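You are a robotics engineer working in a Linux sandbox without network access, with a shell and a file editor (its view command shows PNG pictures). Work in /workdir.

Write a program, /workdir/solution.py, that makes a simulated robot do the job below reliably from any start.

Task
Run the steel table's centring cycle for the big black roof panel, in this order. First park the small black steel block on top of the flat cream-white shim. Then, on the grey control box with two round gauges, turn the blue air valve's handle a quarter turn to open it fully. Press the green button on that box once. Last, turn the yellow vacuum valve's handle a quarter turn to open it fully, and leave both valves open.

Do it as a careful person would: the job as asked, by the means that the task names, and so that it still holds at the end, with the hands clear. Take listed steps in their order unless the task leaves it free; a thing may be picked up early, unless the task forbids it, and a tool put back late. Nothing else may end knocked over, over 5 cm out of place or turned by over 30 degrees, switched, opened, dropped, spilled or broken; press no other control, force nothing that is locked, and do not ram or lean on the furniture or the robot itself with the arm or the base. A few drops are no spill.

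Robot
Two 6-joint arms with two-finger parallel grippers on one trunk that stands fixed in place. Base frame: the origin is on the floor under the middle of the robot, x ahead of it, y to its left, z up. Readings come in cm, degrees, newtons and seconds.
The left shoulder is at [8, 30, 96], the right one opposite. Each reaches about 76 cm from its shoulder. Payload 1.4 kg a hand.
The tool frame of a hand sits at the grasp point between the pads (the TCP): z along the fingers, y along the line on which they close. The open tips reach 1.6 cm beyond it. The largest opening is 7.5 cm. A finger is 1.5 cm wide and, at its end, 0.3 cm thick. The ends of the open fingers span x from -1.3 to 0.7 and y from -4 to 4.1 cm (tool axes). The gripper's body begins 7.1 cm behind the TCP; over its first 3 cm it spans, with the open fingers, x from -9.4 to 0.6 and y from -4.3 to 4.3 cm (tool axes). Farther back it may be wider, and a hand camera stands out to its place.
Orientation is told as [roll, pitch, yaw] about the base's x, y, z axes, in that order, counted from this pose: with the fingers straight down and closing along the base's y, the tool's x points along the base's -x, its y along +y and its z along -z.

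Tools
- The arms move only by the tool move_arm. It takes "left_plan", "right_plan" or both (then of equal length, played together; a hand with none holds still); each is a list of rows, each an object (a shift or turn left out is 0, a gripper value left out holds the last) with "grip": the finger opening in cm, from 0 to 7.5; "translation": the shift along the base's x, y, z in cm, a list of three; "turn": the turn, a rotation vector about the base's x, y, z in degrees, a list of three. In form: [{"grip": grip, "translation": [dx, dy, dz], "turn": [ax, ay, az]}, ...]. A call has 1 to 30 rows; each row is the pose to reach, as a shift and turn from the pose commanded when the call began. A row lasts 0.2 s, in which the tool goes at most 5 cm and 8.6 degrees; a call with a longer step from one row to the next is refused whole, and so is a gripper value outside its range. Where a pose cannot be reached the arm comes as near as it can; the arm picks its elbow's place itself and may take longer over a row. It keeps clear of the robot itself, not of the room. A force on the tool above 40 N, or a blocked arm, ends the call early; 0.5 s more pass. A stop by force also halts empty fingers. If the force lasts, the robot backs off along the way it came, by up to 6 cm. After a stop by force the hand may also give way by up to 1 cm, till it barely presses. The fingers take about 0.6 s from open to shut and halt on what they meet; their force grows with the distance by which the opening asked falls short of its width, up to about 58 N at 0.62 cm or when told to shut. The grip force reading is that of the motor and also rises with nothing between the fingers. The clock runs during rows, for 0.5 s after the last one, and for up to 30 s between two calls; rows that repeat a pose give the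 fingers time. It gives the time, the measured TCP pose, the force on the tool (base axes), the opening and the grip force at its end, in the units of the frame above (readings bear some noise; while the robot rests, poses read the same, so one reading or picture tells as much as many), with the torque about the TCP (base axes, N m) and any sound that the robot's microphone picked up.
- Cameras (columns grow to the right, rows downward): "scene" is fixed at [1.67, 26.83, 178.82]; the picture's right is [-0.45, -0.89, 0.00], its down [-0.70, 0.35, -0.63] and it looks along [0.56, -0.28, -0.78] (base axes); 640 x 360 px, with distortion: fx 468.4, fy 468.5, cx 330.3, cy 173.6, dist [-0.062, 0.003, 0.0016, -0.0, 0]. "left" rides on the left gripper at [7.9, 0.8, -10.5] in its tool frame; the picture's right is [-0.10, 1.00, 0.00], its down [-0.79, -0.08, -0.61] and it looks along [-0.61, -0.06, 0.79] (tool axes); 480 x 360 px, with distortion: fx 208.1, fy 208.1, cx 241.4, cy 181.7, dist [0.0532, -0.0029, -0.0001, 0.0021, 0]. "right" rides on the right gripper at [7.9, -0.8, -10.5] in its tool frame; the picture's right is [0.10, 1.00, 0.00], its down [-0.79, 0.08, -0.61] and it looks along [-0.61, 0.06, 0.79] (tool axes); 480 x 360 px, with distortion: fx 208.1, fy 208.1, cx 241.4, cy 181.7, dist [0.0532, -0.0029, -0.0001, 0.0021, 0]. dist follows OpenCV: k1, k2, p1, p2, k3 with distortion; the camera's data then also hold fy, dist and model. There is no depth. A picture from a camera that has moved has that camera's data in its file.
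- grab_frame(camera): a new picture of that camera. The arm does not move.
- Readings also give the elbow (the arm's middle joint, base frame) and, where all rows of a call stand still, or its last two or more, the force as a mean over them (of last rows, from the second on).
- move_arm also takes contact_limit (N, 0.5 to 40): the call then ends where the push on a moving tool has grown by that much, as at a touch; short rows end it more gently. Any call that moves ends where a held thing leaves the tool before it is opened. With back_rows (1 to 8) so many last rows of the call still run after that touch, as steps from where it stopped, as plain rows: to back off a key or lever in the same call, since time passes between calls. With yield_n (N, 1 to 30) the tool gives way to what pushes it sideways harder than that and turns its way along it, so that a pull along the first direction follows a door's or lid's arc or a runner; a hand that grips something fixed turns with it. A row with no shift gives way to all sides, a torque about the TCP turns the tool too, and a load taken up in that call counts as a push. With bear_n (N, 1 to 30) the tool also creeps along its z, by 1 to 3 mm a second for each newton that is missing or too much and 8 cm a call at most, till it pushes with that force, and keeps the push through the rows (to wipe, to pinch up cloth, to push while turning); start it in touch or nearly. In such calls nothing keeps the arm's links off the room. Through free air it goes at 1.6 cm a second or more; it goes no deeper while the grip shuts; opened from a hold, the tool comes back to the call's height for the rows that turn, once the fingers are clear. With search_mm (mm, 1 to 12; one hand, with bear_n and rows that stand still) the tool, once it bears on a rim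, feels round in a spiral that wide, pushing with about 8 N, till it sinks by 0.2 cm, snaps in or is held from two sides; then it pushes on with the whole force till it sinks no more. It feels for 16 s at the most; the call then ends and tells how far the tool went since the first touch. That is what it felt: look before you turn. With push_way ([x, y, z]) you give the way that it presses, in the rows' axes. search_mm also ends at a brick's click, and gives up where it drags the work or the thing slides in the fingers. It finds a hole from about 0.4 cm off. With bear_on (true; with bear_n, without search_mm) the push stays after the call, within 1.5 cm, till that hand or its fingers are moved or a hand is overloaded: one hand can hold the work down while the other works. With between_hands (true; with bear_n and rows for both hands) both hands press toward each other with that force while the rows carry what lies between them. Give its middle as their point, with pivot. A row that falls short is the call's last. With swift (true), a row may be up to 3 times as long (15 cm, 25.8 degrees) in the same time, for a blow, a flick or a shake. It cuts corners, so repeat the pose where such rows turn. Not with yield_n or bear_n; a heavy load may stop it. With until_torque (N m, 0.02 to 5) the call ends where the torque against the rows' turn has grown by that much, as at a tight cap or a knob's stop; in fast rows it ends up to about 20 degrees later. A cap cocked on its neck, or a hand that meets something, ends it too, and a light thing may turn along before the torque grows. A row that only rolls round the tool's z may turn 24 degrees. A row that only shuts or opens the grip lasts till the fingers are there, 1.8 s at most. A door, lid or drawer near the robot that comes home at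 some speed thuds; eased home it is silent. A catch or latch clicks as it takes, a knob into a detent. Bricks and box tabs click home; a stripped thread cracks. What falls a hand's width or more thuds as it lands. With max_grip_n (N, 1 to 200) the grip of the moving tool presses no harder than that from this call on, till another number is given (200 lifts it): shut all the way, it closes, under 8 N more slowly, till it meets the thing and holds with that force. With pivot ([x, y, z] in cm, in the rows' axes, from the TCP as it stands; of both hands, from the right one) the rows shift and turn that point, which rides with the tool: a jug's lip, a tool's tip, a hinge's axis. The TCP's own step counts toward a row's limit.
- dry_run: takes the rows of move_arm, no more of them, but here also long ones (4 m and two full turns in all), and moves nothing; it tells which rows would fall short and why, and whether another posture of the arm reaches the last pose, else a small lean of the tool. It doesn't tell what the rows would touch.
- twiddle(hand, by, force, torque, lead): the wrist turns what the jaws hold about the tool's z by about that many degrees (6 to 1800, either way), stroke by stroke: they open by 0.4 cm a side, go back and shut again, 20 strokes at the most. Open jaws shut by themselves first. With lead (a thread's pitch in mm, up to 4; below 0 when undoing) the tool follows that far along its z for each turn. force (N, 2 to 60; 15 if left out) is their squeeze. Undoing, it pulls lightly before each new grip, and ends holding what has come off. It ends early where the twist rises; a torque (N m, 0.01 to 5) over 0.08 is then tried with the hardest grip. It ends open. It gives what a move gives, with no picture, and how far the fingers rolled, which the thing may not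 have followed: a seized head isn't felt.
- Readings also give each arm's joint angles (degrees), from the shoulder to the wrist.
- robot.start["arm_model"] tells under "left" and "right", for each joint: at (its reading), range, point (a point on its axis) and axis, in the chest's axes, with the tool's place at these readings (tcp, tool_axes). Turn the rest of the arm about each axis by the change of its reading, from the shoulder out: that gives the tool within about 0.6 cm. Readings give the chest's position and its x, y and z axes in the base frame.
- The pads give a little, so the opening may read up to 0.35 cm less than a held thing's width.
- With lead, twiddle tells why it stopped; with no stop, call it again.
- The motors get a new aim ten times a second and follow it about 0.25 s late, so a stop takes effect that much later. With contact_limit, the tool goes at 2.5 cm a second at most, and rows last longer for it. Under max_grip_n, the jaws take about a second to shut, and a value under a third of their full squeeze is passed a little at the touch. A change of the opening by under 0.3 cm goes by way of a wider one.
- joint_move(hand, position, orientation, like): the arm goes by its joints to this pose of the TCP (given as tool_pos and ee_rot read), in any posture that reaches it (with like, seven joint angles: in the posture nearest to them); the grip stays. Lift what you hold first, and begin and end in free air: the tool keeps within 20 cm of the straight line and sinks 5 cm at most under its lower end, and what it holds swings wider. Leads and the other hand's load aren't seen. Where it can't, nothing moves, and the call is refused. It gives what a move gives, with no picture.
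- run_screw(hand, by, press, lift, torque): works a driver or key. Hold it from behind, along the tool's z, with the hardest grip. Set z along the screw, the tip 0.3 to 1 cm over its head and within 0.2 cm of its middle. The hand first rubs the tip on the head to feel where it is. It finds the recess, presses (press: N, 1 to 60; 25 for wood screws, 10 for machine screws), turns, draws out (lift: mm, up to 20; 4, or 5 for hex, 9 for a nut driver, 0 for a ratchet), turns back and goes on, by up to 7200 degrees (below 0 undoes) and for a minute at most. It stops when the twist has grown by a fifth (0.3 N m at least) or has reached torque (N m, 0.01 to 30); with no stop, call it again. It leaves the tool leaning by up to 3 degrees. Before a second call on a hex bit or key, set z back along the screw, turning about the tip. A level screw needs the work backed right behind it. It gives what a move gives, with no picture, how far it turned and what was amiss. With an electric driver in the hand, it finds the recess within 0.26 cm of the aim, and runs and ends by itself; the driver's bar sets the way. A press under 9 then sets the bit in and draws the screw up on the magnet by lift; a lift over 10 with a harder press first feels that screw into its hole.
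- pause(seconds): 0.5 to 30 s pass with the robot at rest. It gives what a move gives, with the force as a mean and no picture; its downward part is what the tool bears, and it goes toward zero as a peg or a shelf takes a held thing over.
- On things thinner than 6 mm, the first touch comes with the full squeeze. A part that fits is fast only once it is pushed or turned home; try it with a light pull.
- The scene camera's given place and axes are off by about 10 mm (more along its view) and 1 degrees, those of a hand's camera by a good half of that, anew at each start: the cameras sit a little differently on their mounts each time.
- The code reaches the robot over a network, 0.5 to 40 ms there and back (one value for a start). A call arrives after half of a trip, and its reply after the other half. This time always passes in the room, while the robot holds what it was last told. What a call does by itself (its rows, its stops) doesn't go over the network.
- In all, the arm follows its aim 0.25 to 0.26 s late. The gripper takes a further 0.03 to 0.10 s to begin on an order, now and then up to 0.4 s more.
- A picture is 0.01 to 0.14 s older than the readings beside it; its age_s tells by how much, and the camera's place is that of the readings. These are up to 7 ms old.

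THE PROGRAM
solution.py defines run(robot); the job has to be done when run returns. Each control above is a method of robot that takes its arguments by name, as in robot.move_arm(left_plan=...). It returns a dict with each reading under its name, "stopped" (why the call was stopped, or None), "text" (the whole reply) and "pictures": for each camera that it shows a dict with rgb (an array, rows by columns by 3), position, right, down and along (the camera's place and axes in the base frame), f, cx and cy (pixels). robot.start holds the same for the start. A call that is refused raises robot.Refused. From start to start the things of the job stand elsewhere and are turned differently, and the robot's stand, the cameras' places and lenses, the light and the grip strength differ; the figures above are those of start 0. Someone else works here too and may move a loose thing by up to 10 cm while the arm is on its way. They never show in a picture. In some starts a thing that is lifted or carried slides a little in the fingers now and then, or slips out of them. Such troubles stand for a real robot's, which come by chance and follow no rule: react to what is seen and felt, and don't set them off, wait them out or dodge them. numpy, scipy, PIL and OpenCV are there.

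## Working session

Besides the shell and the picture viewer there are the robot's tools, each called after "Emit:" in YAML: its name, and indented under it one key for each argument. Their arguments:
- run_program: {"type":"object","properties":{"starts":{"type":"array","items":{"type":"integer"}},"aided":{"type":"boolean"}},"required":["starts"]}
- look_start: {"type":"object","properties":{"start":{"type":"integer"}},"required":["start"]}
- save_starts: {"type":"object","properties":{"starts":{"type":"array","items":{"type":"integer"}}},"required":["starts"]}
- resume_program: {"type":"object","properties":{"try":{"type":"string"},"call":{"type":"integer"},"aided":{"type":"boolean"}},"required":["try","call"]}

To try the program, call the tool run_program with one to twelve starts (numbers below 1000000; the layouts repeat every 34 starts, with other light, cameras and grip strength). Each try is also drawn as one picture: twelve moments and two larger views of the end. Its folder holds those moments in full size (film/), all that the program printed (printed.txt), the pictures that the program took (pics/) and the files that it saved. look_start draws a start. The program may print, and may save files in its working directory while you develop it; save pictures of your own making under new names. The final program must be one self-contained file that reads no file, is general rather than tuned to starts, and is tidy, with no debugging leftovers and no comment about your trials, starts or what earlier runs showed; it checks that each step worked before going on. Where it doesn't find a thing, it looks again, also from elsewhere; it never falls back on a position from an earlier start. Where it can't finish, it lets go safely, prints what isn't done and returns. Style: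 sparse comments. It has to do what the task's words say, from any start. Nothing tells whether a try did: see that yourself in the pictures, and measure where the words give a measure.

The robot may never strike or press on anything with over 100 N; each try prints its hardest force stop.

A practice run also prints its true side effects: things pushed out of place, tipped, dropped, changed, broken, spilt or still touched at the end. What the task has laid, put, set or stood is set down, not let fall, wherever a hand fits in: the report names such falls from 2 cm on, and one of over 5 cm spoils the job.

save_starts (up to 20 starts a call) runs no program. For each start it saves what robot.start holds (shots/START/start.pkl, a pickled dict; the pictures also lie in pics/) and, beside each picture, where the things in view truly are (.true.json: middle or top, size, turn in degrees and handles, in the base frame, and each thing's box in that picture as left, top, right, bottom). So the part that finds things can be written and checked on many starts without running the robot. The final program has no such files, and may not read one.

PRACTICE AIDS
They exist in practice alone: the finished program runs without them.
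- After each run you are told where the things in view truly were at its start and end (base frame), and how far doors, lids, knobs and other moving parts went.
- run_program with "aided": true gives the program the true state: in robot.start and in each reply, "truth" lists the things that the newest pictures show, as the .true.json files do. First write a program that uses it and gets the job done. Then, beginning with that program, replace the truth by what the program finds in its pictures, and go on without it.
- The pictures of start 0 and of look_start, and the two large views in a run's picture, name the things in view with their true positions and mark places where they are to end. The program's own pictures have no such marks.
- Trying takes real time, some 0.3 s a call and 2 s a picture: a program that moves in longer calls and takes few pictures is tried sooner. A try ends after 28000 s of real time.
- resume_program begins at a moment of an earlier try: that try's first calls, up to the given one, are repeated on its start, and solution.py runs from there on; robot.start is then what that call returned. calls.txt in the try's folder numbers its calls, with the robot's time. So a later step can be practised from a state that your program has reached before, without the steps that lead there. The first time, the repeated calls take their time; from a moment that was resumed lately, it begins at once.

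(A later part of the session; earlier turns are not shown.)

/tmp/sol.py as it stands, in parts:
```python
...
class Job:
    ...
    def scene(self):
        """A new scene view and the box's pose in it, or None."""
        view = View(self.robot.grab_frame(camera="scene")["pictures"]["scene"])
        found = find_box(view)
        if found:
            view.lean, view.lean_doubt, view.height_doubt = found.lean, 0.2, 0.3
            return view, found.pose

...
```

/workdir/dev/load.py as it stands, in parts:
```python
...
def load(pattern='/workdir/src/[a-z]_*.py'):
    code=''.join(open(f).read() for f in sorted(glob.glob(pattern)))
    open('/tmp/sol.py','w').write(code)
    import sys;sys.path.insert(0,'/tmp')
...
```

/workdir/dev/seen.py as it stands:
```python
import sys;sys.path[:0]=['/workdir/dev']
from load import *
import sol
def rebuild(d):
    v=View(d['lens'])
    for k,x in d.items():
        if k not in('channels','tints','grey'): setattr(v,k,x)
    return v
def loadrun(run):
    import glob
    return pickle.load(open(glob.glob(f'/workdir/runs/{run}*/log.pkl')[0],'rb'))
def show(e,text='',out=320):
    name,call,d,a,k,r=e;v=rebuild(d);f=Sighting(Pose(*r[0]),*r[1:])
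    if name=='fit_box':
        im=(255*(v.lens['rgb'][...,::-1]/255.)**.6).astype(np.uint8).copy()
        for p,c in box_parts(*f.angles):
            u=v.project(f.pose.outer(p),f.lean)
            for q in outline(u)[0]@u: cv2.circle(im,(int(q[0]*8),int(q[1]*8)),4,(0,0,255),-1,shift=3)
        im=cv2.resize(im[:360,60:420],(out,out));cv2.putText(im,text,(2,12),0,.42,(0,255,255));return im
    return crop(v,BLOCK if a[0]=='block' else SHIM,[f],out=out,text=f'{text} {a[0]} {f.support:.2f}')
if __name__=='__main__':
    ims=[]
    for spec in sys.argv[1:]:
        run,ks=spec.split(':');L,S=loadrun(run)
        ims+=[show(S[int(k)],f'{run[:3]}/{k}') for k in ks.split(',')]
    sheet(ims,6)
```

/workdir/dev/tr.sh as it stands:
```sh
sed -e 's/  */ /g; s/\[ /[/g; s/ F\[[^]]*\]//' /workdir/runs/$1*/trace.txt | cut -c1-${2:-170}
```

View /workdir/runs/008_start0/film.png

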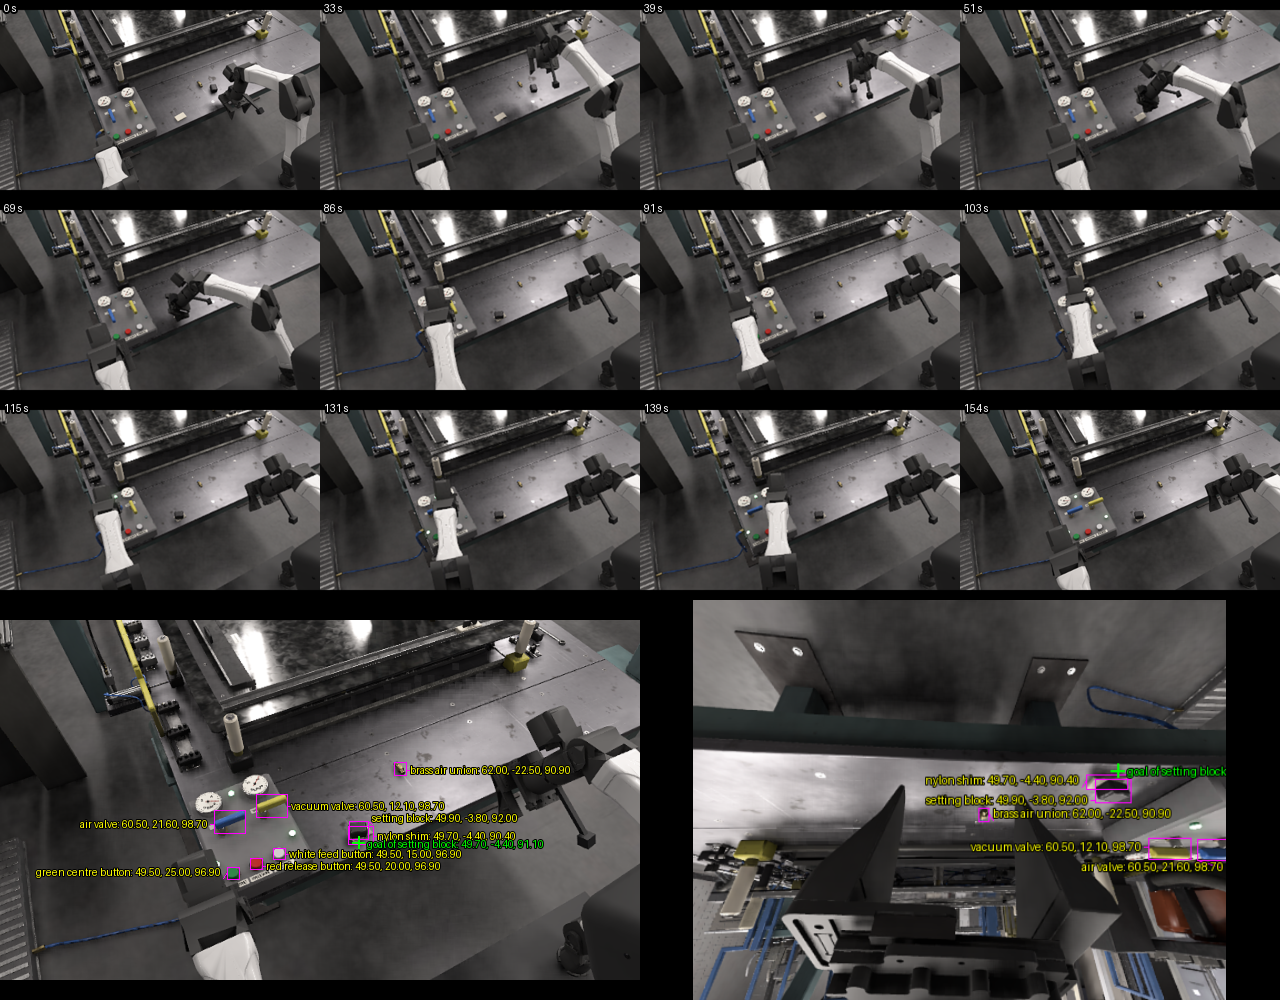

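```bash
cd /workdir && python3 -c "
import cv2,numpy as np,glob
o=[]
for r in ['008_start0','009_start28']:
    f=sorted(glob.glob(f'runs/{r}/film/*.png'))
    a,b=cv2.imread(f[0]),cv2.imread(f[-1]);print(a.shape)
    d=np.clip(cv2.absdiff(a,b).astype(int)*4,0,255).astype(np.uint8)
    o.append(np.hstack([b,d]))
cv2.imwrite('v/a.png',np.vstack(o))
"
```

```text
(400, 640, 3)
(400, 640, 3)
```

View /workdir/v/a.png

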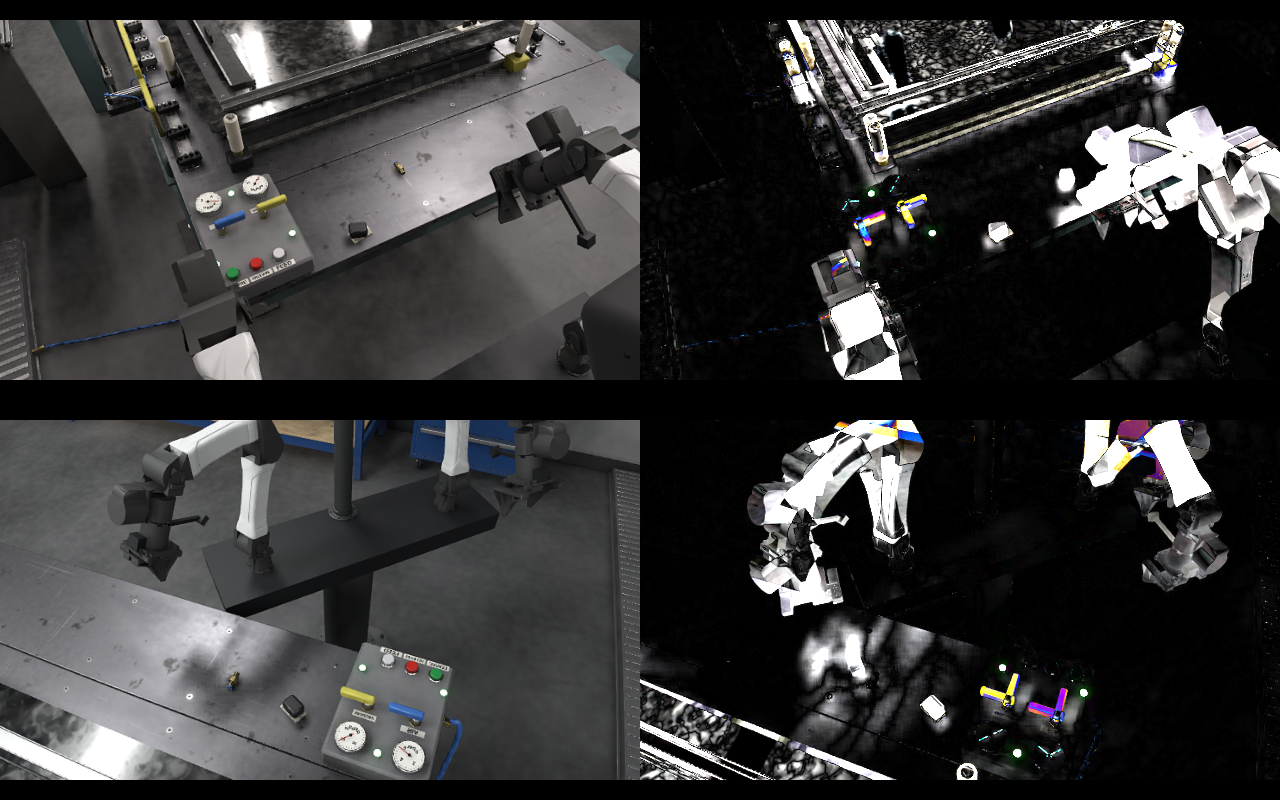

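```bash
cd /workdir && sh dev/tr.sh 009_start30 200 | grep -v "TRUTH \(green\|red\|white\|gauge\|air\|vac\|cent\)"; echo; sh dev/tr.sh 009_start13 200 | grep -v "TRUTH \(green\|red\|white\|gauge\|air\|vac\|cent\)"
```

```text
 TRUTH setting block ([65.6, 0.1, 91.2], 176.0, 0)
 TRUTH nylon shim ([57.5, 0.4, 90.4], -97.0, 0)
 TRUTH brass air union ([63.3, -8.0, 90.9], 0.0, 0)
 #1 l t2 pos[32.04 29.89 104.68] lag[-0.04 0.06 0.32] rot[-0.1 -0.5 0.4] sl7.9 o7.51 
 #2 r t4 pos[32.18 -30.09 104.91] lag[-0.18 0.07 0.09] rot[-0. -0.3 -0.1] sl7.8 o7.51 
 see 0 box [67.29 23.19 88.35] -0.1 lean [0.13 0.07 0.02] [0.31 1.28] [0.92 0.9 0.85 0.93 0.71 0.69 0.83 0.89 0.77]
 see 1 box [67.29 23.24 88.35] -0.1 lean [0.17 0.07 0.02] [0.34 1.2 ] [0.92 0.89 0.85 0.93 0.71 0.69 0.83 0.89 0.78]
 see 2 box [67.31 23.22 88.36] -0.1 lean [0.16 0.07 0.03] [0.38 1.34] [0.92 0.9 0.85 0.92 0.71 0.69 0.84 0.89 0.78]
> survey block shim
 #3 r t7 pos[39.98 -1.31 112.39] lag[-0.46 -0.18 -0.39] rot[-1. 1.4 0.4] sl0.8 o7.51 
 see 3 box [67.85 24.71 91.04] -0.0 lean [-4.26 5.6 -4. ] [-1.05 4.2 ] [0.4 0.27 0.3 0.42 0.08 0.12 0.22 0.24 0.26]
 #5 r t11 pos[22.12 -16.37 116.02] lag[-5.46 -4.56 0.98] rot[-0.7 1.1 0.5] sl0.0 o7.51 
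 see 4 box [62.77 21.81 90.43] -0.6 lean [-4.2 5.95 -0.24] [0.7 5.16] [0.6 0.38 0.44 0.35 0.48 0.41 0.46 0.39 0.4 ]
 #7 r t15 pos[44.38 2.36 109.2 ] lag[-4.86 -3.85 0.8 ] rot[-2.4 2.9 -0.4] sl-0.0 o7.51 
 see 5 box [66.48 24.09 91.41] -0.1 lean [-3.89 5.65 -3.53] [5.41 1.48] [0.31 0.37 0.26 0.17 0.28 0.26 0. 0.09 0.3 ]
 #9 r t19 pos[52.65 -10.22 111.65] lag[-5.51 -6.19 0.35] rot[-3.3 8.3 -3.3] sl0.0 o7.51 
 see 6 block [66.48 1.28 91.55] -5.4 lean [-3. 8.23 -0.19] [] 0.54
 see 7 block [55.61 5.96 90.2 ] 87.4 lean [1.35 -1.27 -0.3 ] [] 0.21
 see 8 block [72.08 -5.26 90.43] 12.9 lean [-4.29 -3.18 0.77] [] 0.22
 see 9 shim [72.28 4.35 90.67] -2.1 lean [-2.11 5.47 -0.21] [] 0.38
 see 10 shim [76.22 -1.95 90.14] 158.5 lean [3.4 -3.98 0.07] [] 0.15
 #11 r t31 pos[33.85 -25.28 103.9 ] lag[-1.85 -4.74 1.1 ] rot[-0.2 -0.3 -3.4] sl9.1 o7.51 
 see 11 box [67.23 23.23 88.41] -0.1 lean [0.16 0.12 0.03] [0.36 1.35] [0.92 0.89 0.85 0.93 0.7 0.7 0.84 0.89 0.78]
 see 12 box [67.21 23.2 88.41] -0.1 lean [0.14 0.12 0.02] [0.39 1.44] [0.92 0.89 0.85 0.93 0.69 0.7 0.84 0.89 0.78]
 see 13 box [67.26 23.26 88.38] -0.1 lean [0.18 0.1 0.03] [0.36 1.35] [0.92 0.89 0.85 0.93 0.7 0.7 0.83 0.89 0.78]
 see 14 block [67.36 -0.3 88.41] 3.9 lean [0.12 0.14 0.03] [] 0.66
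 see 15 block [52.68 -2.75 88.39] 88.3 lean [0.15 0.12 0.03] [] 0.28
 see 16 block [78.52 -8.32 88.36] 83.7 lean [0.11 0.15 0.02] [] 0.28
 see 17 shim [58.68 -0.44 88.16] 82.9 lean [0.02 0.3 0.03] [] 0.81
 see 18 shim [84.1 4.1 88.38] 91.7 lean [0.16 0.12 0.03] [] 0.25
 see 19 shim [77.65 -9.8 88.39] 90.9 lean [0.15 0.11 0.03] [] 0.22
< survey None
> plan
< plan right (Hold(foot=array([0.92, 0. , 1.86]), yaw=0, tilt=52), 21, True) clutter [array([-2.23, -31.3 , 0.9 ])]
 #13 r t52 pos[43.16 2.93 111.97] lag[-3.64 -4.42 0.03] rot[-5.3 5.6 -0.4] sl0.0 o7.51 
 see 20 box [67.76 25.88 92. ] -0.2 lean [-6.29 5.99 -2.45] [-3.83 4.47] [0.34 0.28 0.36 0.31 0.11 0.03 0.09 0.22 0.33]
 #15 r t54 pos[19.3 -17.11 115.4 ] lag[-2.64 -3.82 1.6 ] rot[-1.6 1.2 -0.7] sl-0.1 o7.51 
 see 21 box [62.19 21.5 89.54] -0.6 lean [-1.06 2.48 -0.47] [1.88 3.87] [0.6 0.5 0.45 0.48 0.49 0.44 0.45 0.39 0.37]
> plan
< plan right (Hold(foot=array([1.1 , 0. , 1.42]), yaw=0, tilt=44), 0, True) clutter [array([-2.23, -31.3 , 0.9 ])]
> pick right 
 #17 r t59 pos[56.57 0.67 104.35] lag[-0.62 -3.08 0.65] rot[-0.7 1.6 -3. ] sl0.1 o7.51 
 TRUTH nylon shim ([58.8, 0.9, 90.4], -98.0, 0)
 #18 r t60 pos[60.87 1.36 101.61] lag[-0.93 -3.53 -3.29] rot[-3.5 5.7 -2.4] sl0.1 o7.5 
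 see 22 block [63.07 -1.09 89.55] 79.0 lean [-1.08 2.47 -0.47] [] 0.01
> survey block
 TRUTH nylon shim ([58.9, 1.0, 90.4], -98.0, 0)
 #20 r t63 pos[56.27 0.35 103.5 ] lag[-0.82 -2.83 1.5 ] rot[0. 0.6 -2.7] sl0.4 o7.51 
 #21 r t65 pos[42.64 -15.21 110.47] lag[-0.87 -2.93 1.53] rot[-0.5 0.7 -2.2] sl6.1 o7.51 
 see 23 block [72.38 4.55 89.49] 39.8 lean [-0.59 2.43 -0.48] [] 0.51
 see 24 block [61.47 -2.16 88.45] 17.2 lean [0.19 -1.03 -0.51] [] 0.45
 see 25 block [48. 2.69 89.19] -2.4 lean [-2.03 2.3 -0.43] [] 0.3
 #23 r t74 pos[32.69 -27.18 103.37] lag[-0.69 -2.84 1.63] rot[-0.3 0.1 -2.4] sl10.6 o7.51 
 see 26 box [67.21 23.3 88.4 ] -0.1 lean [0.2 0.12 0.03] [0.48 1.35] [0.92 0.9 0.84 0.92 0.69 0.69 0.84 0.89 0.78]
 see 27 box [67.24 23.31 88.38] -0.1 lean [0.21 0.11 0.03] [0.53 1.3 ] [0.91 0.9 0.84 0.92 0.69 0.69 0.83 0.89 0.78]
 see 28 box [67.23 23.31 88.38] -0.1 lean [0.21 0.11 0.04] [0.48 1.33] [0.92 0.9 0.84 0.92 0.69 0.69 0.83 0.89 0.78]
 see 29 block [67.44 -0.18 88.47] 1.6 lean [0.2 0.1 0.03] [] 0.68
 see 30 block [78.5 -8.27 88.35] 84.6 lean [0.15 0.16 0.03] [] 0.28
 see 31 block [84.99 7.08 88.37] 91.7 lean [0.21 0.13 0.04] [] 0.37
< survey None
< pick None
> plan
< plan right (Hold(foot=array([1.14, 0. , 1.34]), yaw=0, tilt=47), 0, True) clutter [array([-2.17, -31.34, 0.9 ])]
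> pick right 
 #25 r t86 pos[57.82 0.82 104.03] lag[-0.68 -2.9 0.97] rot[-0.6 1.1 -2.6] sl0.0 o7.51 
 #26 r t88 pos[60.59 0.87 96.03] lag[-0.55 -2.9 2.25] rot[0.6 -0.4 -2. ] sl0.9 o7.51 
 see 32 block [60.18 -0.73 89.45] 55.8 lean [-0.92 2.77 -0.48] [] 0.02
 see 33 block [69.86 2.06 90.52] 81.1 lean [-0.98 5.13 -0.4 ] [] 0.51
 see 34 block [61.63 2.18 89.24] 79.9 lean [-2.05 3.13 -0.52] [] 0.18
< pick None
> plan
! plan the block or the shim is out of reach
> recover
 #28 r t94 pos[57.33 0.61 102.57] lag[-0.79 -2.73 2.43] rot[0.5 -0.5 -2.7] sl0.5 o7.51 
< recover None
 #29 r t96 pos[33.28 -27.18 104.08] lag[-1.28 -2.84 0.92] rot[-0.5 1.6 -2.4] sl10.7 o7.51 

 TRUTH setting block ([66.5, -16.0, 91.2], 0.0, 0)
 TRUTH nylon shim ([68.5, -6.6, 90.4], 145.0, 0)
 TRUTH brass air union ([67.0, -20.3, 90.9], 0.0, 0)
 #1 l t2 pos[32.08 29.78 104.58] lag[-0.08 0. 0.42] rot[0.2 -0.6 0.1] sl8.0 o7.51 
 #2 r t4 pos[32.06 -29.73 104.51] lag[-0.06 -0.05 0.49] rot[0. -0.6 -0.1] sl8.1 o7.5 
 see 0 box [67.29 28.54 90.25] -0.7 lean [0.54 -0.68 -0.03] [-0.21 0.7 ] [0.92 0.89 0.82 0.81 0.55 0.68 0.96 0.95 0.97]
 see 1 box [67.27 28.55 90.26] -0.7 lean [0.54 -0.66 -0.03] [-0.18 0.75] [0.93 0.89 0.83 0.81 0.54 0.67 0.95 0.96 0.96]
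 see 2 box [67.29 28.53 90.25] -0.7 lean [0.53 -0.68 -0.02] [-0.2 0.74] [0.92 0.89 0.82 0.81 0.55 0.67 0.96 0.96 0.96]
> survey block shim
 #3 r t7 pos[38.06 0.01 112.16] lag[-0.09 0.22 -0.16] rot[0.2 0.3 0.6] sl0.7 o7.5 
 see 3 box [65.83 27.75 90.06] -0.7 lean [-0. 0.83 -1.52] [0.93 0.9 ] [0.95 0.9 0.88 0.82 0.77 0.59 0.58 0.71 0.75]
 #5 r t11 pos[45.88 -13.25 111.74] lag[-0.05 0.05 0.26] rot[0.4 -0.6 0.3] sl1.5 o7.5 
 see 4 block [66.76 -16.9 89.92] 179.4 lean [-0.78 0.49 -1.61] [] 0.64
 see 5 block [49.96 -16.18 90.26] 91.1 lean [0.05 1.23 -1.45] [] 0.32
 see 6 block [50.8 -11.77 89.53] 101.6 lean [-0.27 0.77 -1.56] [] 0.25
 see 7 shim [69.68 -7.11 89.52] 144.2 lean [-0.06 0.16 -1.62] [] 0.77
 see 8 shim [51.6 4.72 90.18] 89.6 lean [-0.32 2.22 -1.5 ] [] 0.33
 see 9 shim [65.25 -11.09 90.26] 148.2 lean [0.18 1.53 -1.57] [] 0.24
< survey None
> plan
< plan right (Hold(foot=array([0.88, 0. , 1.91]), yaw=0, tilt=50), 180, True) clutter [array([1.63, -48.58, 0.9 ])]
> pick right 
 #7 r t27 pos[63.54 -16.58 105.25] lag[0.32 -0.29 -0.25] rot[-0.1 0.1 -0.9] sl1.6 o7.5 
 #8 r t28 pos[63.9 -16.57 98.27] lag[-0.04 -0.3 0.69] rot[0.2 -0.8 -0.8] sl4.4 o7.5 
 see 10 block [67.42 -16.09 90.02] -1.6 lean [0.77 -0.48 -1.51] [] 0.63
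 #10 r t34 pos[65.74 -16.13 95.52] lag[0.28 0.08 -0.1 ] rot[0.2 -0.5 -0.4] sl3.9 o5.03 
 see 11 block [67.4 -15.74 89.98] 177.4 lean [1.31 -1.45 -1.51] [] 0.62
 #12 r t37 pos[66.76 -15.76 95.9 ] lag[0.01 0.14 -0.48] rot[-0. 0.5 -0.3] sl3.2 o5.03 
 #13 r t38 pos[66.69 -15.71 95.86] lag[-0.18 0.14 -0.44] rot[-0. 0.5 -0.3] sl3.2 o5.03 
 #14 r t39 pos[66.44 -15.65 92.39] lag[-0.13 0.09 -0.95] rot[0. 0.4 -0.4] sl4.6 o5.03 
 #15 r t40 pos[66.4 -15.64 91.87] lag[-0.09 0.08 -0.94] rot[0. 0.4 -0.4] sl4.8 o5.03 
 TRUTH setting block ([66.5, -16.0, 91.3], 0.0, 0)
 #16 r t42 pos[66.48 -15.62 91.92] lag[-0.17 0.06 -0.99] rot[-0.3 0.7 -0.1] sl4.8 o2.98 
< pick Hold(foot=array([0.92, -0. , 1.94]), yaw=0, tilt=50)
> carry right 
 TRUTH setting block ([65.7, -16.2, 93.8], 0.0, 3)
 #17 r t43 pos[65.73 -15.98 94.59] lag[0.75 0.36 1.33] rot[0.6 -2.6 0. ] sl3.3 o2.98 
 TRUTH setting block ([66.1, -8.4, 93.8], 14.0, 1)
 #18 r t45 pos[66.12 -8.05 94.59] lag[0.9 0.55 1.7 ] rot[1. -3.3 0.6] sl2.1 o2.98 
> check_hold right 
 see 12 block [66.66 -7.86 92.81] 13.6 lean [-0.36 1.6 -1.57] [] 0.51
< hold [0.92 -0. 1.94] -> [0.98 0. 1.6 ]
 see 13 shim [70.62 -5.79 89.9 ] 139.8 lean [1.04 0.84 -1.5 ] [] 0.71
 TRUTH setting block ([68.0, -6.7, 93.4], 15.0, 1)
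 #20 r t48 pos[67.97 -6.41 94.22] lag[0.68 0.38 1.53] rot[0.9 -2.8 -0.1] sl0.2 o2.98 
 #21 r t49 pos[67.97 -6.4 94.26] lag[0.73 0.31 1.49] rot[0.9 -2.7 -0.1] sl0.2 o2.98 
 TRUTH setting block ([68.1, -6.7, 93.4], 15.0, 1)
 #22 r t50 pos[68.1 -6.43 94.24] lag[0.66 0.27 1.51] rot[0.9 -2.7 -0.1] sl0.2 o2.98 
 TRUTH setting block ([68.1, -6.7, 92.7], 15.0, 1)
 #23 r t51 pos[68.06 -6.41 93.63] lag[0.63 0.2 2.12] rot[1. -3.1 -0.1] sl0.2 o2.98 
 TRUTH setting block ([68.0, -6.7, 92.6], 15.0, 1)
 #24 r t52 pos[67.98 -6.46 93.51] lag[0.78 0.23 2.24] rot[1.1 -3.4 -0.1] sl0.2 o2.98 
 #25 r t52 pos[67.98 -6.47 93.53] lag[0.73 0.19 2.22] rot[1.1 -3.4 -0.1] sl0.2 o2.98 
> check_hold right 
 see 14 block [68.34 -6.09 91.74] 25.8 lean [-0.27 1.16 -1.83] [] 0.5
< hold [0.98 0. 1.6 ] -> [1.07 0. 1.51]
 see 15 shim [75.64 -5.69 88.86] 48.3 lean [-0.32 3.36 -1.61] [] 0.57
 TRUTH setting block ([67.9, -6.8, 92.5], 15.0, 2)
 #27 r t55 pos[67.89 -6.56 93.44] lag[0.63 0.21 2.91] rot[1.3 -3.7 0. ] sl0.2 o2.98 
 TRUTH setting block ([53.1, -2.2, 94.6], 31.0, 5)
 #28 r t58 pos[53.14 -1.95 95.5 ] lag[0.4 0.58 2.27] rot[1.9 -3.7 0.6] sl8.7 o2.98 
 TRUTH setting block ([52.9, -2.2, 93.9], 31.0, 5)
 #29 r t59 pos[52.93 -1.91 94.8 ] lag[0.61 0.54 2.32] rot[2. -3.7 0.4] sl9.1 o2.98 
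> check_hold right 
 see 16 block [53.28 -1.93 93.05] 19.9 lean [3.96 -0.06 -1.29] [] 0.51
< hold [1.07 0. 1.51] -> [1.1 -0. 1.4]
 TRUTH setting block ([54.9, -0.8, 93.3], 31.0, 4)
 #31 r t61 pos[54.96 -0.45 94.08] lag[0.82 0.69 1.65] rot[1.6 -2.9 0.3] sl7.5 o2.98 
 TRUTH setting block ([55.1, -0.7, 93.4], 31.0, 4)
 #32 r t62 pos[55.1 -0.35 94.2 ] lag[0.68 0.59 0.86] rot[1.3 -2.5 0.3] sl7.5 o2.98 
 TRUTH setting block ([55.1, -0.6, 92.6], 31.0, 4)
 #33 r t63 pos[55.14 -0.29 93.41] lag[0.64 0.53 0.85] rot[1.3 -2.4 0.2] sl7.8 o2.98 
> check_hold right 
 see 17 block [55.5 -0.14 91.58] 25.9 lean [2.03 0.04 -1.43] [] 0.59
< hold [1.1 -0. 1.4] -> [1.07 -0. 1.51]
> set_down right 
 TRUTH setting block ([55.0, -0.7, 91.7], 31.0, 4)
 #35 r t65 pos[55.01 -0.36 92.51] lag[0.72 0.54 0.89] rot[1.4 -2.6 0.2] sl8.2 o2.98 
 TRUTH setting block ([55.0, -0.6, 91.4], 31.0, 3)
 #36 r t66 pos[55.09 -0.31 92.14] lag[0.64 0.49 0.71] rot[1.1 -2.2 0.2] sl8.4 o2.98 
 TRUTH setting block ([55.3, -0.5, 91.3], 31.0, 2)
 #37 r t66 pos[55.32 -0.17 92.12] lag[0.41 0.35 0.18] rot[0.6 -1.5 0.2] sl8.5 o2.98 
 TRUTH setting block ([55.5, -0.3, 91.3], 31.0, 1)
 #38 r t67 pos[55.54 -0.04 92.06] lag[0.19 0.22 -0.31] rot[0.2 -0.7 0.3] sl8.6 o2.98 
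 TRUTH setting block ([55.8, -0.2, 91.3], 31.0, 0)
 #39 r t68 pos[55.76 0.13 92.01] lag[-0.03 0.05 -0.81] rot[-0.3 0.1 0.3] sl8.8 o2.98 
 TRUTH setting block ([55.8, -0.2, 91.2], 31.0, 0)
 #40 r t70 pos[55.73 0.1 92. ] lag[-0. 0.08 -0.3 ] rot[-0.2 0.1 0. ] sl8.8 o4.98 
 #41 r t71 pos[55.07 -0.43 94.74] lag[0.02 0.08 1.11] rot[0.4 -1. 0.1] sl8.0 o4.98 
 #42 r t72 pos[53.73 -1.15 98.73] lag[-0.39 -0.18 0.12] rot[-0.3 0.2 0. ] sl8.2 o7.48 
< set_down None
< carry False
> plan
! plan the block or the shim is out of reach
> recover
 #43 r t75 pos[53.44 -1.37 104.77] lag[-0.1 0.04 0.23] rot[-0.1 -0.2 0. ] sl5.1 o7.48 
< recover None
 #44 r t77 pos[32.35 -29.7 105.15] lag[-0.35 -0.08 -0.15] rot[0.2 0.4 0.2] sl8.3 o7.48 
```

```bash
cd /workdir && python3 dev/seen.py 009_start30:3,4,5,20,21,6 009_start13:10,11,12,13,14,15; cat > /tmp/h.py <<'E'
import sys;sys.path[:0]=['/workdir/dev']
from seen import *
L,S=loadrun('009_start30')
print(L[5][2]['text']); print(L[5][2].keys())
import json
print(json.dumps(L[0][2]['arm_model']['right']))
E
python3 /tmp/h.py; cat dev/kin.py
```

```text
clock: 11.1
left_tool_pos: [32.06, 29.88, 104.73]
left_ee_rot: [0.1, -24.6, -0.6]
left_force: [0.2, -0.1, -1.0]
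left_torque: [-0.01, -0.03, -0.06]
left_opening: 7.51
left_finger_force: 0.1
left_joint angles: [0.3, -13.7, 0.0, 101.9, 67.2, 90.0, -0.2]
left_elbow: [1.39, 29.81, 121.45]
right_tool_pos: [22.12, -16.37, 116.02]
right_ee_rot: [-0.2, -33.3, 40.0]
right_force: [-0.3, 1.9, 3.7]
right_torque: [0.07, -0.07, -0.11]
right_opening: 7.51
right_finger_force: 0.1
right_joint angles: [40.5, -18.8, 0.0, 78.5, 87.0, 90.5, 0.4]
right_elbow: [1.26, -34.4, 121.05]
right hand out of reach, approached as far as the arm can: row 7 (row 7: joint 4 at its end (1 is at the shoulder); short by 3.0 cm and 0.0 degrees)
right joints allow a turn about the tool's z of: [130.0, -130.0]
chest position: [-0.01, -0.01, 95.99]
chest axes: [[1.0, 0.0, 0.0], [0.0, 1.0, 0.0], [0.0, 0.0, 1.0]]
dict_keys(['stopped', 'text', 'clock', 'left_tool_pos', 'left_ee_rot', 'left_force', 'left_torque', 'left_opening', 'left_finger_force', 'left_joint angles', 'left_elbow', 'right_tool_pos', 'right_ee_rot', 'right_force', 'right_torque', 'right_opening', 'right_finger_force', 'right_joint angles', 'right_elbow', 'right hand out of reach, approached as far as the arm can', "right joints allow a turn about the tool's z of", 'chest position', 'chest axes', 'truth', 'pictures'])
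{"at": [-0.19, 26.84, 0.0, 93.45, 59.6, 89.6, -0.31], "range": [[-148.0, 173.0], [-88.0, 118.0], [0.0, 0.0], [2.0, 175.0], [-88.0, 88.0], [2.0, 178.0], [-118.0, 118.0]], "point": [[6.0, -30.0, -4.09], [8.0, -30.0, 0.0], [8.0, -30.0, 0.0], [19.92, -30.04, 23.56], [44.1, -30.12, 16.38], [48.06, -30.14, 8.99], [44.12, -30.1, 5.45]], "axis": [[0.0, 0.0, 1.0], [0.0033, 1.0, 0.0], [0.0, 0.0, 0.0], [0.0033, 1.0, 0.0], [0.0033, 1.0, 0.0], [-1.0, 0.0033, -0.0019], [0.0019, 0.007, -1.0]], "slides": [false, false, false, false, false, false, false], "tcp": [39.75, -30.02, -7.66], "tool_axes": [[-1.0, -0.0022, -0.002], [-0.0022, 1.0, 0.007], [0.0019, 0.007, -1.0]]}
import numpy as np
from scipy.spatial.transform import Rotation as Rot
SIDE={'left':1,'right':-1}
def rot(axis,deg): return Rot.from_rotvec(np.array(axis,float)*np.radians(deg)).as_matrix()
R0=np.diag([-1.,1,-1])
def orient(az,tilt,roll=0):
    return rot([0,0,1],az)@rot([0,1,0],-tilt)@R0@rot([0,0,1],roll)
def ik(hand,p,R):
    s=SIDE[hand]
    W=p-16.63*R[:,2]-4.4*R[:,0]
    d=W-np.array([6,30*s,96.])
    a=np.arctan2(d[1],d[0]);Rl=rot([0,0,1],-np.degrees(a))@R
    z=Rl[:,2];yaw=np.arcsin(np.clip(z[1],-1,1));pitch=np.arctan2(-z[2],z[0])
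    r=np.hypot(d[0],d[1])-2-7.4*np.cos(pitch);h=d[2]+7.4*np.sin(pitch)
    D=np.hypot(r,h);L1,L2=26.4,25.224
    c=(D*D-L1*L1-L2*L2)/(2*L1*L2)
    bend=np.arccos(np.clip(c,-1,1))
    q2=np.arctan2(r,h)-np.arctan2(L2*np.sin(bend),L1+L2*np.cos(bend))
    q4=np.degrees(bend)+13.76;q2=np.degrees(q2)
    q5=np.degrees(pitch)-q2-(q4-90)
    x0=np.array([-np.sin(pitch),0,-np.cos(pitch)]);y0=np.cross(z,x0)
    roll=np.degrees(np.arctan2(Rl[:,0]@y0,Rl[:,0]@x0))
    return np.array([-s*np.degrees(a),q2,0,q4,q5,90+s*np.degrees(yaw),-s*roll]),L1+L2-D
if __name__=='__main__':
    import pickle
    np.set_printoptions(precision=1,suppress=True)
    for i in (0,28):
        s=pickle.load(open(f'shots/{i}/start.pkl','rb'))
        for h in SIDE:
            R=Rot.from_euler('xyz',s[h+'_ee_rot'],degrees=True).as_matrix()@R0
            print(ik(h,np.array(s[h+'_tool_pos']),R),s[h+'_joint angles'])
    for z in (92,99,102):
      print('z',z)
      for th in (0,15,25,30,35,40,45,50,55):
        row=[]
        for D in (0,15,30,45,60,75,90,105):
            best=0;lo=0
            for r in np.arange(20,80,.25):
                q,m=ik('right',np.array([6+r,-30,z]),orient(D,th))
                if m>0.8 and abs(q[4])<85 and abs(q[6])<114: best=r;lo=lo or r
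            row.append(f'{lo:4.0f}-{best:4.1f}')
        print(th,' '.join(row))
```

View /workdir/v/a.png

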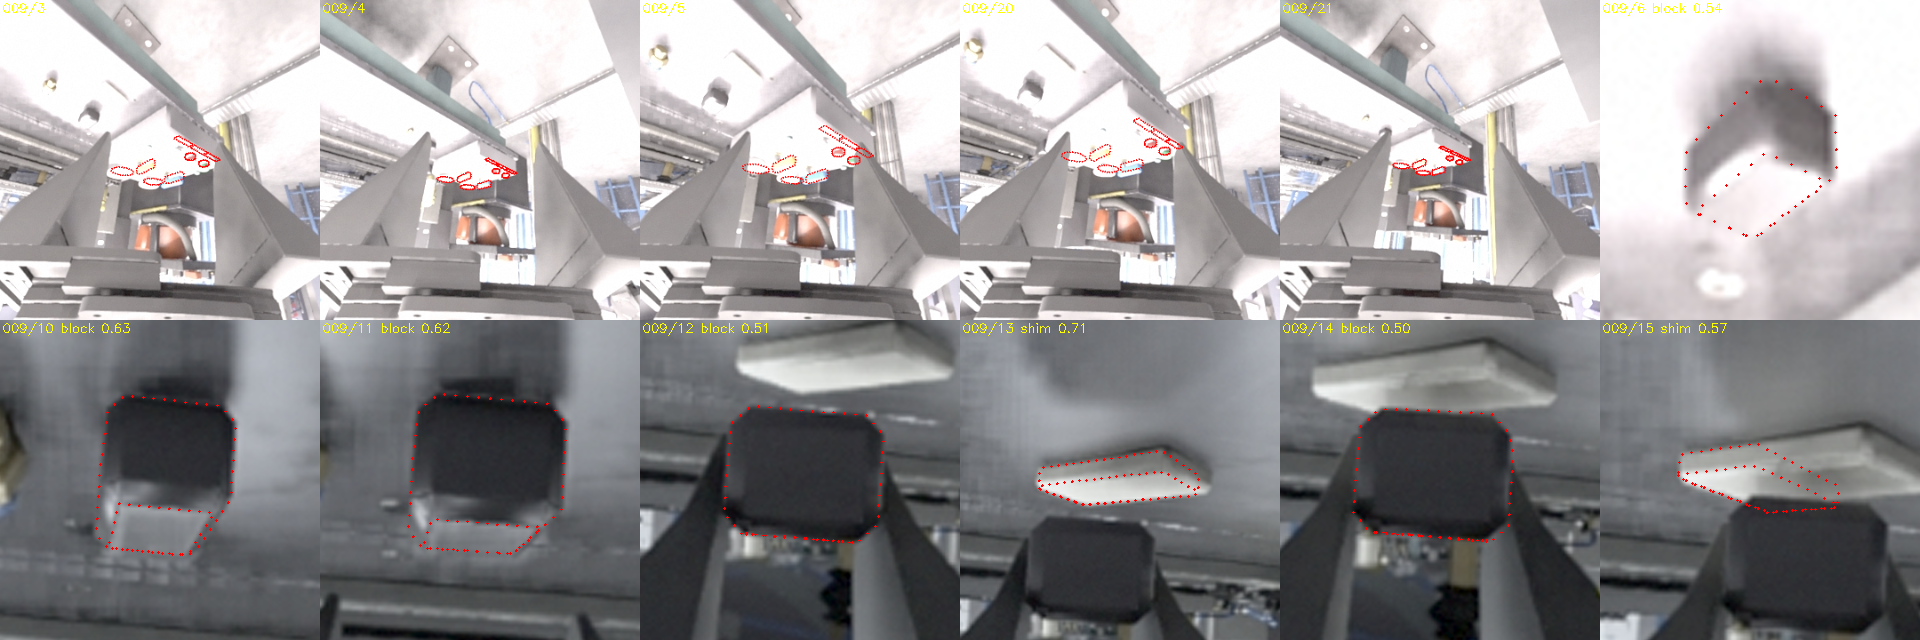

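```bash
cd /workdir && cat dev/lay.py dev/load.py; cat > /tmp/h.py <<'E'
import sys;sys.path[:0]=['/workdir/dev']
from seen import *
import json,glob
sz=set()
for i in range(34):
    for f in glob.glob(f'shots/{i}/pics/*scene.true.json'):
        T=json.load(open(f))
        for t in (T if isinstance(T,list) else T['things']):
            if 'size' in t: sz.add((t['name'],tuple(t['size'])))
print(sz)
for i in range(34):
    s=pickle.load(open(f'shots/{i}/start.pkl','rb'))
    print(i,[(k,int(p['rgb'].mean()),round((p['rgb'].min(2)>250).mean(),2)) for k,p in s['pictures'].items()])
L,S=loadrun('009_start30')
ims=[L[0][2]['pictures']['right']['rgb']]+[l[2]['pictures']['right']['rgb'] for l in L if l[0]=='grab_frame' and 'right' in l[2]['pictures']]
ims=[i[...,::-1] for i in ims][:9]
cv2.imwrite('v/a.png',np.vstack([np.hstack(ims[k:k+3]) for k in (0,3,6)]))
E
python3 /tmp/h.py
```

```text
import json,glob,numpy as np
def things(i):
    T={}
    for f in glob.glob(f'shots/{i}/pics/*.true.json'):
        for t in json.load(open(f))['things']: T[t['name']]=t
    return T
def boxpose(T):
    a=np.array(T['air valve']['pivot'][:2]);v=np.array(T['vacuum valve']['pivot'][:2]);d=a-v
    return a,np.degrees(np.arctan2(d[1],d[0]))-90
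if __name__=='__main__':
  for i in range(34):
    T=things(i);a,y=boxpose(T);c,s=np.cos(np.radians(y)),np.sin(np.radians(y));M=np.array([[c,s],[-s,c]])
    o=f'{i:2d} box {a} {y:3.0f}'
    for n in ('setting block','nylon shim','brass air union'):
        if n not in T: o+=' | -';continue
        p=np.array(T[n]['centre'][:2]);q=M@(p-a)
        o+=f" | {p[0]:.0f},{p[1]:.0f} b({q[0]:.1f},{q[1]:.1f})"
        if n!='brass air union': o+=f" y{T[n]['yaw']%180:.0f} L{np.hypot(*(p-[6,30])):.0f} R{np.hypot(*(p-[6,-30])):.0f}"
    print(o)
import glob,os
def load(pattern='/workdir/src/[a-z]_*.py'):
    code=''.join(open(f).read() for f in sorted(glob.glob(pattern)))
    open('/tmp/sol.py','w').write(code)
    import sys;sys.path.insert(0,'/tmp')
load()
from sol import *
import pickle,time,sys
np.set_printoptions(precision=2,suppress=True,linewidth=200,legacy='1.25')
def crop(v,thing,fits,centre=None,half=None,out=240,text=''):
    uv=v.project(fits[0].pose.outer(corners(thing)),fits[0].lean) if centre is None else centre
    c=uv.mean(0);half=half or max(20,np.ptp(uv,axis=0).max())
    k=out/2/half;M=np.array([[k,0,out/2-k*c[0]],[0,k,out/2-k*c[1]]])
    im=cv2.warpAffine((255*(v.lens['rgb'][...,::-1]/255.)**.6).astype(np.uint8),M,(out,out),flags=cv2.INTER_CUBIC)
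    for f in fits:
        u=[v.project(f.pose.outer(c),f.lean) for c in (corners(thing),layers(thing)[3 if thing is BLOCK else 2])];u=np.vstack([outline(a)[0]@a for a in u])
        for p in u@M[:,:2].T+M[:,2]: cv2.circle(im,(int(p[0]*8),int(p[1]*8)),8,(0,0,255),-1,shift=3)
    cv2.putText(im,text,(2,12),0,.42,(0,255,255))
    return im
def sheet(ims,cols=8,out='/workdir/v/a.png'):
    ims=list(ims)
    while len(ims)%cols: ims.append(ims[0]*0)
    cv2.imwrite(out,np.vstack([np.hstack(ims[k:k+cols]) for k in range(0,len(ims),cols)]))
{('setting block', (4.0, 3.0, 2.5)), ('brass air union', (3.6, 2.0, 1.7)), ('nylon shim', (5.0, 3.0, 0.8))}
0 [('scene', 73, 0.0), ('right', 72, 0.0), ('left', 77, 0.01)]
1 [('scene', 86, 0.01), ('right', 72, 0.0), ('left', 92, 0.01)]
2 [('scene', 90, 0.0), ('right', 76, 0.0), ('left', 85, 0.01)]
3 [('scene', 108, 0.08), ('right', 86, 0.0), ('left', 75, 0.0)]
4 [('scene', 84, 0.0), ('right', 77, 0.0), ('left', 84, 0.0)]
5 [('scene', 97, 0.01), ('right', 85, 0.0), ('left', 69, 0.0)]
6 [('scene', 76, 0.0), ('right', 78, 0.0), ('left', 80, 0.0)]
7 [('scene', 77, 0.0), ('right', 71, 0.0), ('left', 73, 0.0)]
8 [('scene', 78, 0.01), ('right', 68, 0.0), ('left', 65, 0.0)]
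9 [('scene', 83, 0.03), ('right', 72, 0.0), ('left', 79, 0.01)]
10 [('scene', 82, 0.0), ('right', 76, 0.0), ('left', 67, 0.0)]
11 [('scene', 96, 0.01), ('right', 79, 0.0), ('left', 74, 0.0)]
12 [('scene', 74, 0.0), ('right', 73, 0.0), ('left', 84, 0.01)]
13 [('scene', 84, 0.0), ('right', 71, 0.0), ('left', 83, 0.0)]
14 [('scene', 89, 0.0), ('right', 70, 0.0), ('left', 78, 0.01)]
15 [('scene', 73, 0.0), ('right', 75, 0.0), ('left', 69, 0.0)]
16 [('scene', 82, 0.02), ('right', 78, 0.0), ('left', 64, 0.0)]
17 [('scene', 106, 0.06), ('right', 86, 0.01), ('left', 79, 0.0)]
18 [('scene', 83, 0.0), ('right', 71, 0.0), ('left', 72, 0.0)]
19 [('scene', 79, 0.01), ('right', 80, 0.0), ('left', 67, 0.0)]
20 [('scene', 90, 0.01), ('right', 69, 0.0), ('left', 79, 0.01)]
21 [('scene', 83, 0.0), ('right', 68, 0.0), ('left', 79, 0.01)]
22 [('scene', 86, 0.01), ('right', 79, 0.0), ('left', 66, 0.0)]
23 [('scene', 90, 0.01), ('right', 75, 0.0), ('left', 76, 0.0)]
24 [('scene', 77, 0.01), ('right', 69, 0.0), ('left', 87, 0.01)]
25 [('scene', 82, 0.01), ('right', 67, 0.0), ('left', 76, 0.0)]
26 [('scene', 103, 0.0), ('right', 79, 0.0), ('left', 74, 0.0)]
27 [('scene', 77, 0.0), ('right', 65, 0.0), ('left', 71, 0.0)]
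28 [('scene', 90, 0.02), ('right', 74, 0.0), ('left', 65, 0.0)]
29 [('scene', 79, 0.01), ('right', 72, 0.0), ('left', 71, 0.0)]
30 [('scene', 87, 0.02), ('right', 189, 0.3), ('left', 80, 0.0)]
31 [('scene', 80, 0.0), ('right', 69, 0.0), ('left', 65, 0.0)]
32 [('scene', 113, 0.04), ('right', 91, 0.0), ('left', 89, 0.01)]
33 [('scene', 86, 0.01), ('right', 77, 0.0), ('left', 72, 0.0)]
```

View /workdir/v/a.png

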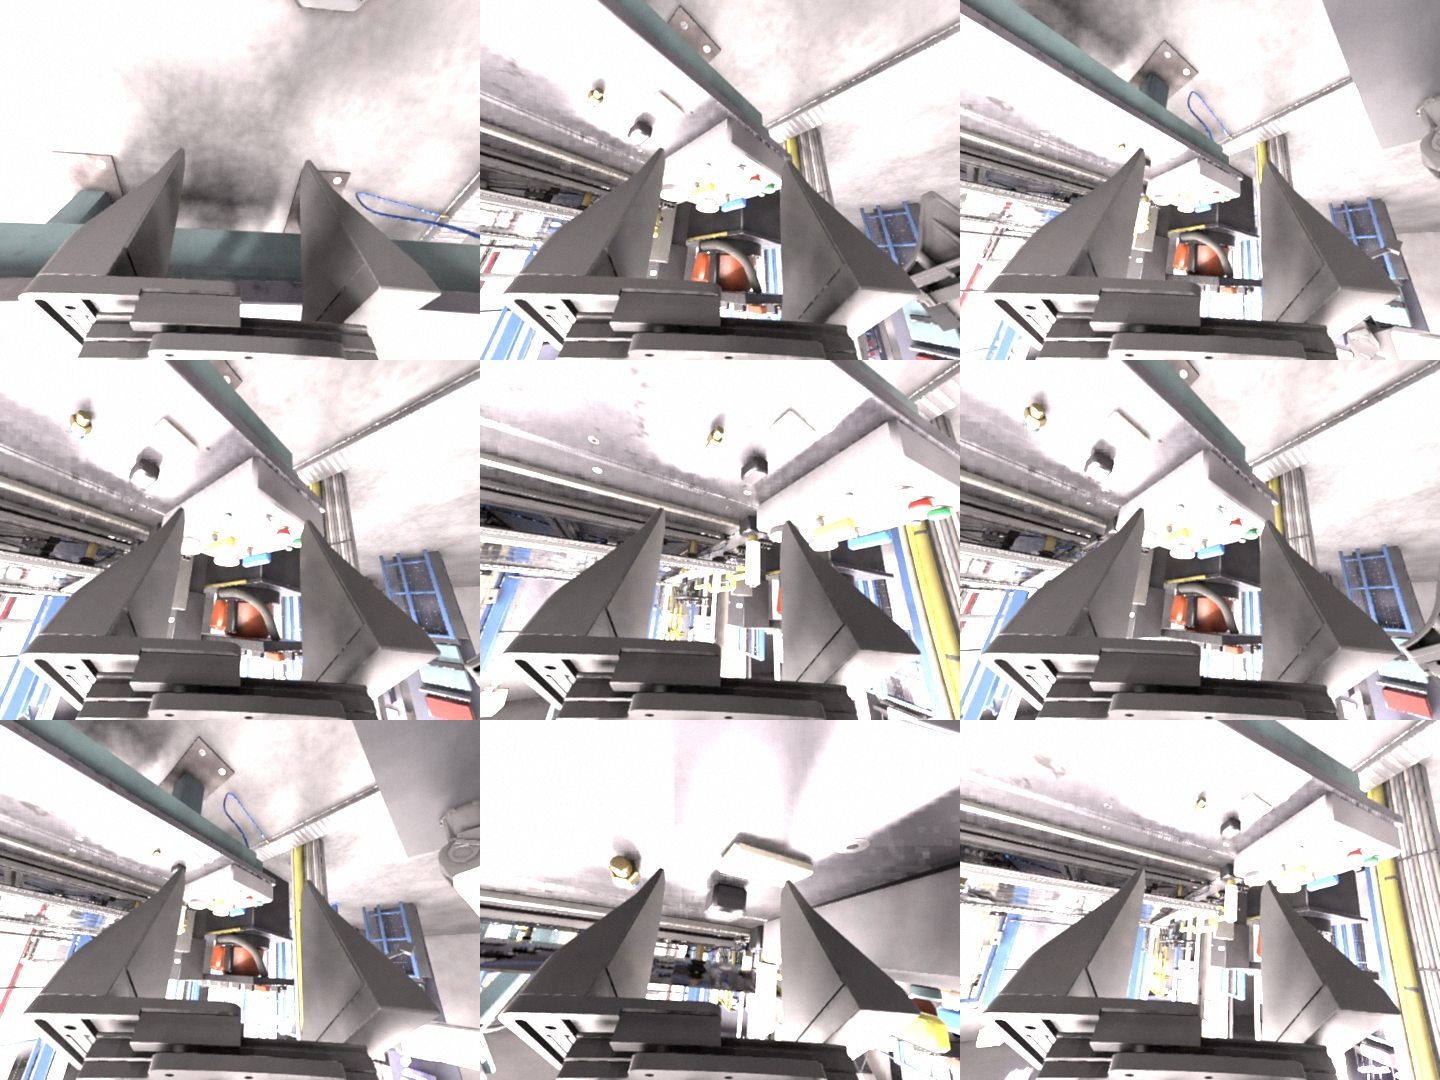

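Emit:
save_starts:
  starts: [64,98,132,166,34,35,36,37,38,39,40,41,42,43,44,45,46,47,48,49]

```text
shots/64: start.pkl, pics/000_scene.true.json, pics/000_right.true.json, pics/000_left.true.json
shots/98: start.pkl, pics/000_scene.true.json, pics/000_right.true.json, pics/000_left.true.json
shots/132: start.pkl, pics/000_scene.true.json, pics/000_right.true.json, pics/000_left.true.json
shots/166: start.pkl, pics/000_scene.true.json, pics/000_right.true.json, pics/000_left.true.json
shots/34: start.pkl, pics/000_scene.true.json, pics/000_right.true.json, pics/000_left.true.json
shots/35: start.pkl, pics/000_scene.true.json, pics/000_right.true.json, pics/000_left.true.json
shots/36: start.pkl, pics/000_scene.true.json, pics/000_right.true.json, pics/000_left.true.json
shots/37: start.pkl, pics/000_scene.true.json, pics/000_right.true.json, pics/000_left.true.json
shots/38: start.pkl, pics/000_scene.true.json, pics/000_right.true.json, pics/000_left.true.json
shots/39: start.pkl, pics/000_scene.true.json, pics/000_right.true.json, pics/000_left.true.json
shots/40: start.pkl, pics/000_scene.true.json, pics/000_right.true.json, pics/000_left.true.json
shots/41: start.pkl, pics/000_scene.true.json, pics/000_right.true.json, pics/000_left.true.json
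shots/42: start.pkl, pics/000_scene.true.json, pics/000_right.true.json, pics/000_left.true.json
shots/43: start.pkl, pics/000_scene.true.json, pics/000_right.true.json, pics/000_left.true.json
shots/44: start.pkl, pics/000_scene.true.json, pics/000_right.true.json, pics/000_left.true.json
shots/45: start.pkl, pics/000_scene.true.json, pics/000_right.true.json, pics/000_left.true.json
shots/46: start.pkl, pics/000_scene.true.json, pics/000_right.true.json, pics/000_left.true.json
shots/47: start.pkl, pics/000_scene.true.json, pics/000_right.true.json, pics/000_left.true.json
shots/48: start.pkl, pics/000_scene.true.json, pics/000_right.true.json, pics/000_left.true.json
shots/49: start.pkl, pics/000_scene.true.json, pics/000_right.true.json, pics/000_left.true.json
```

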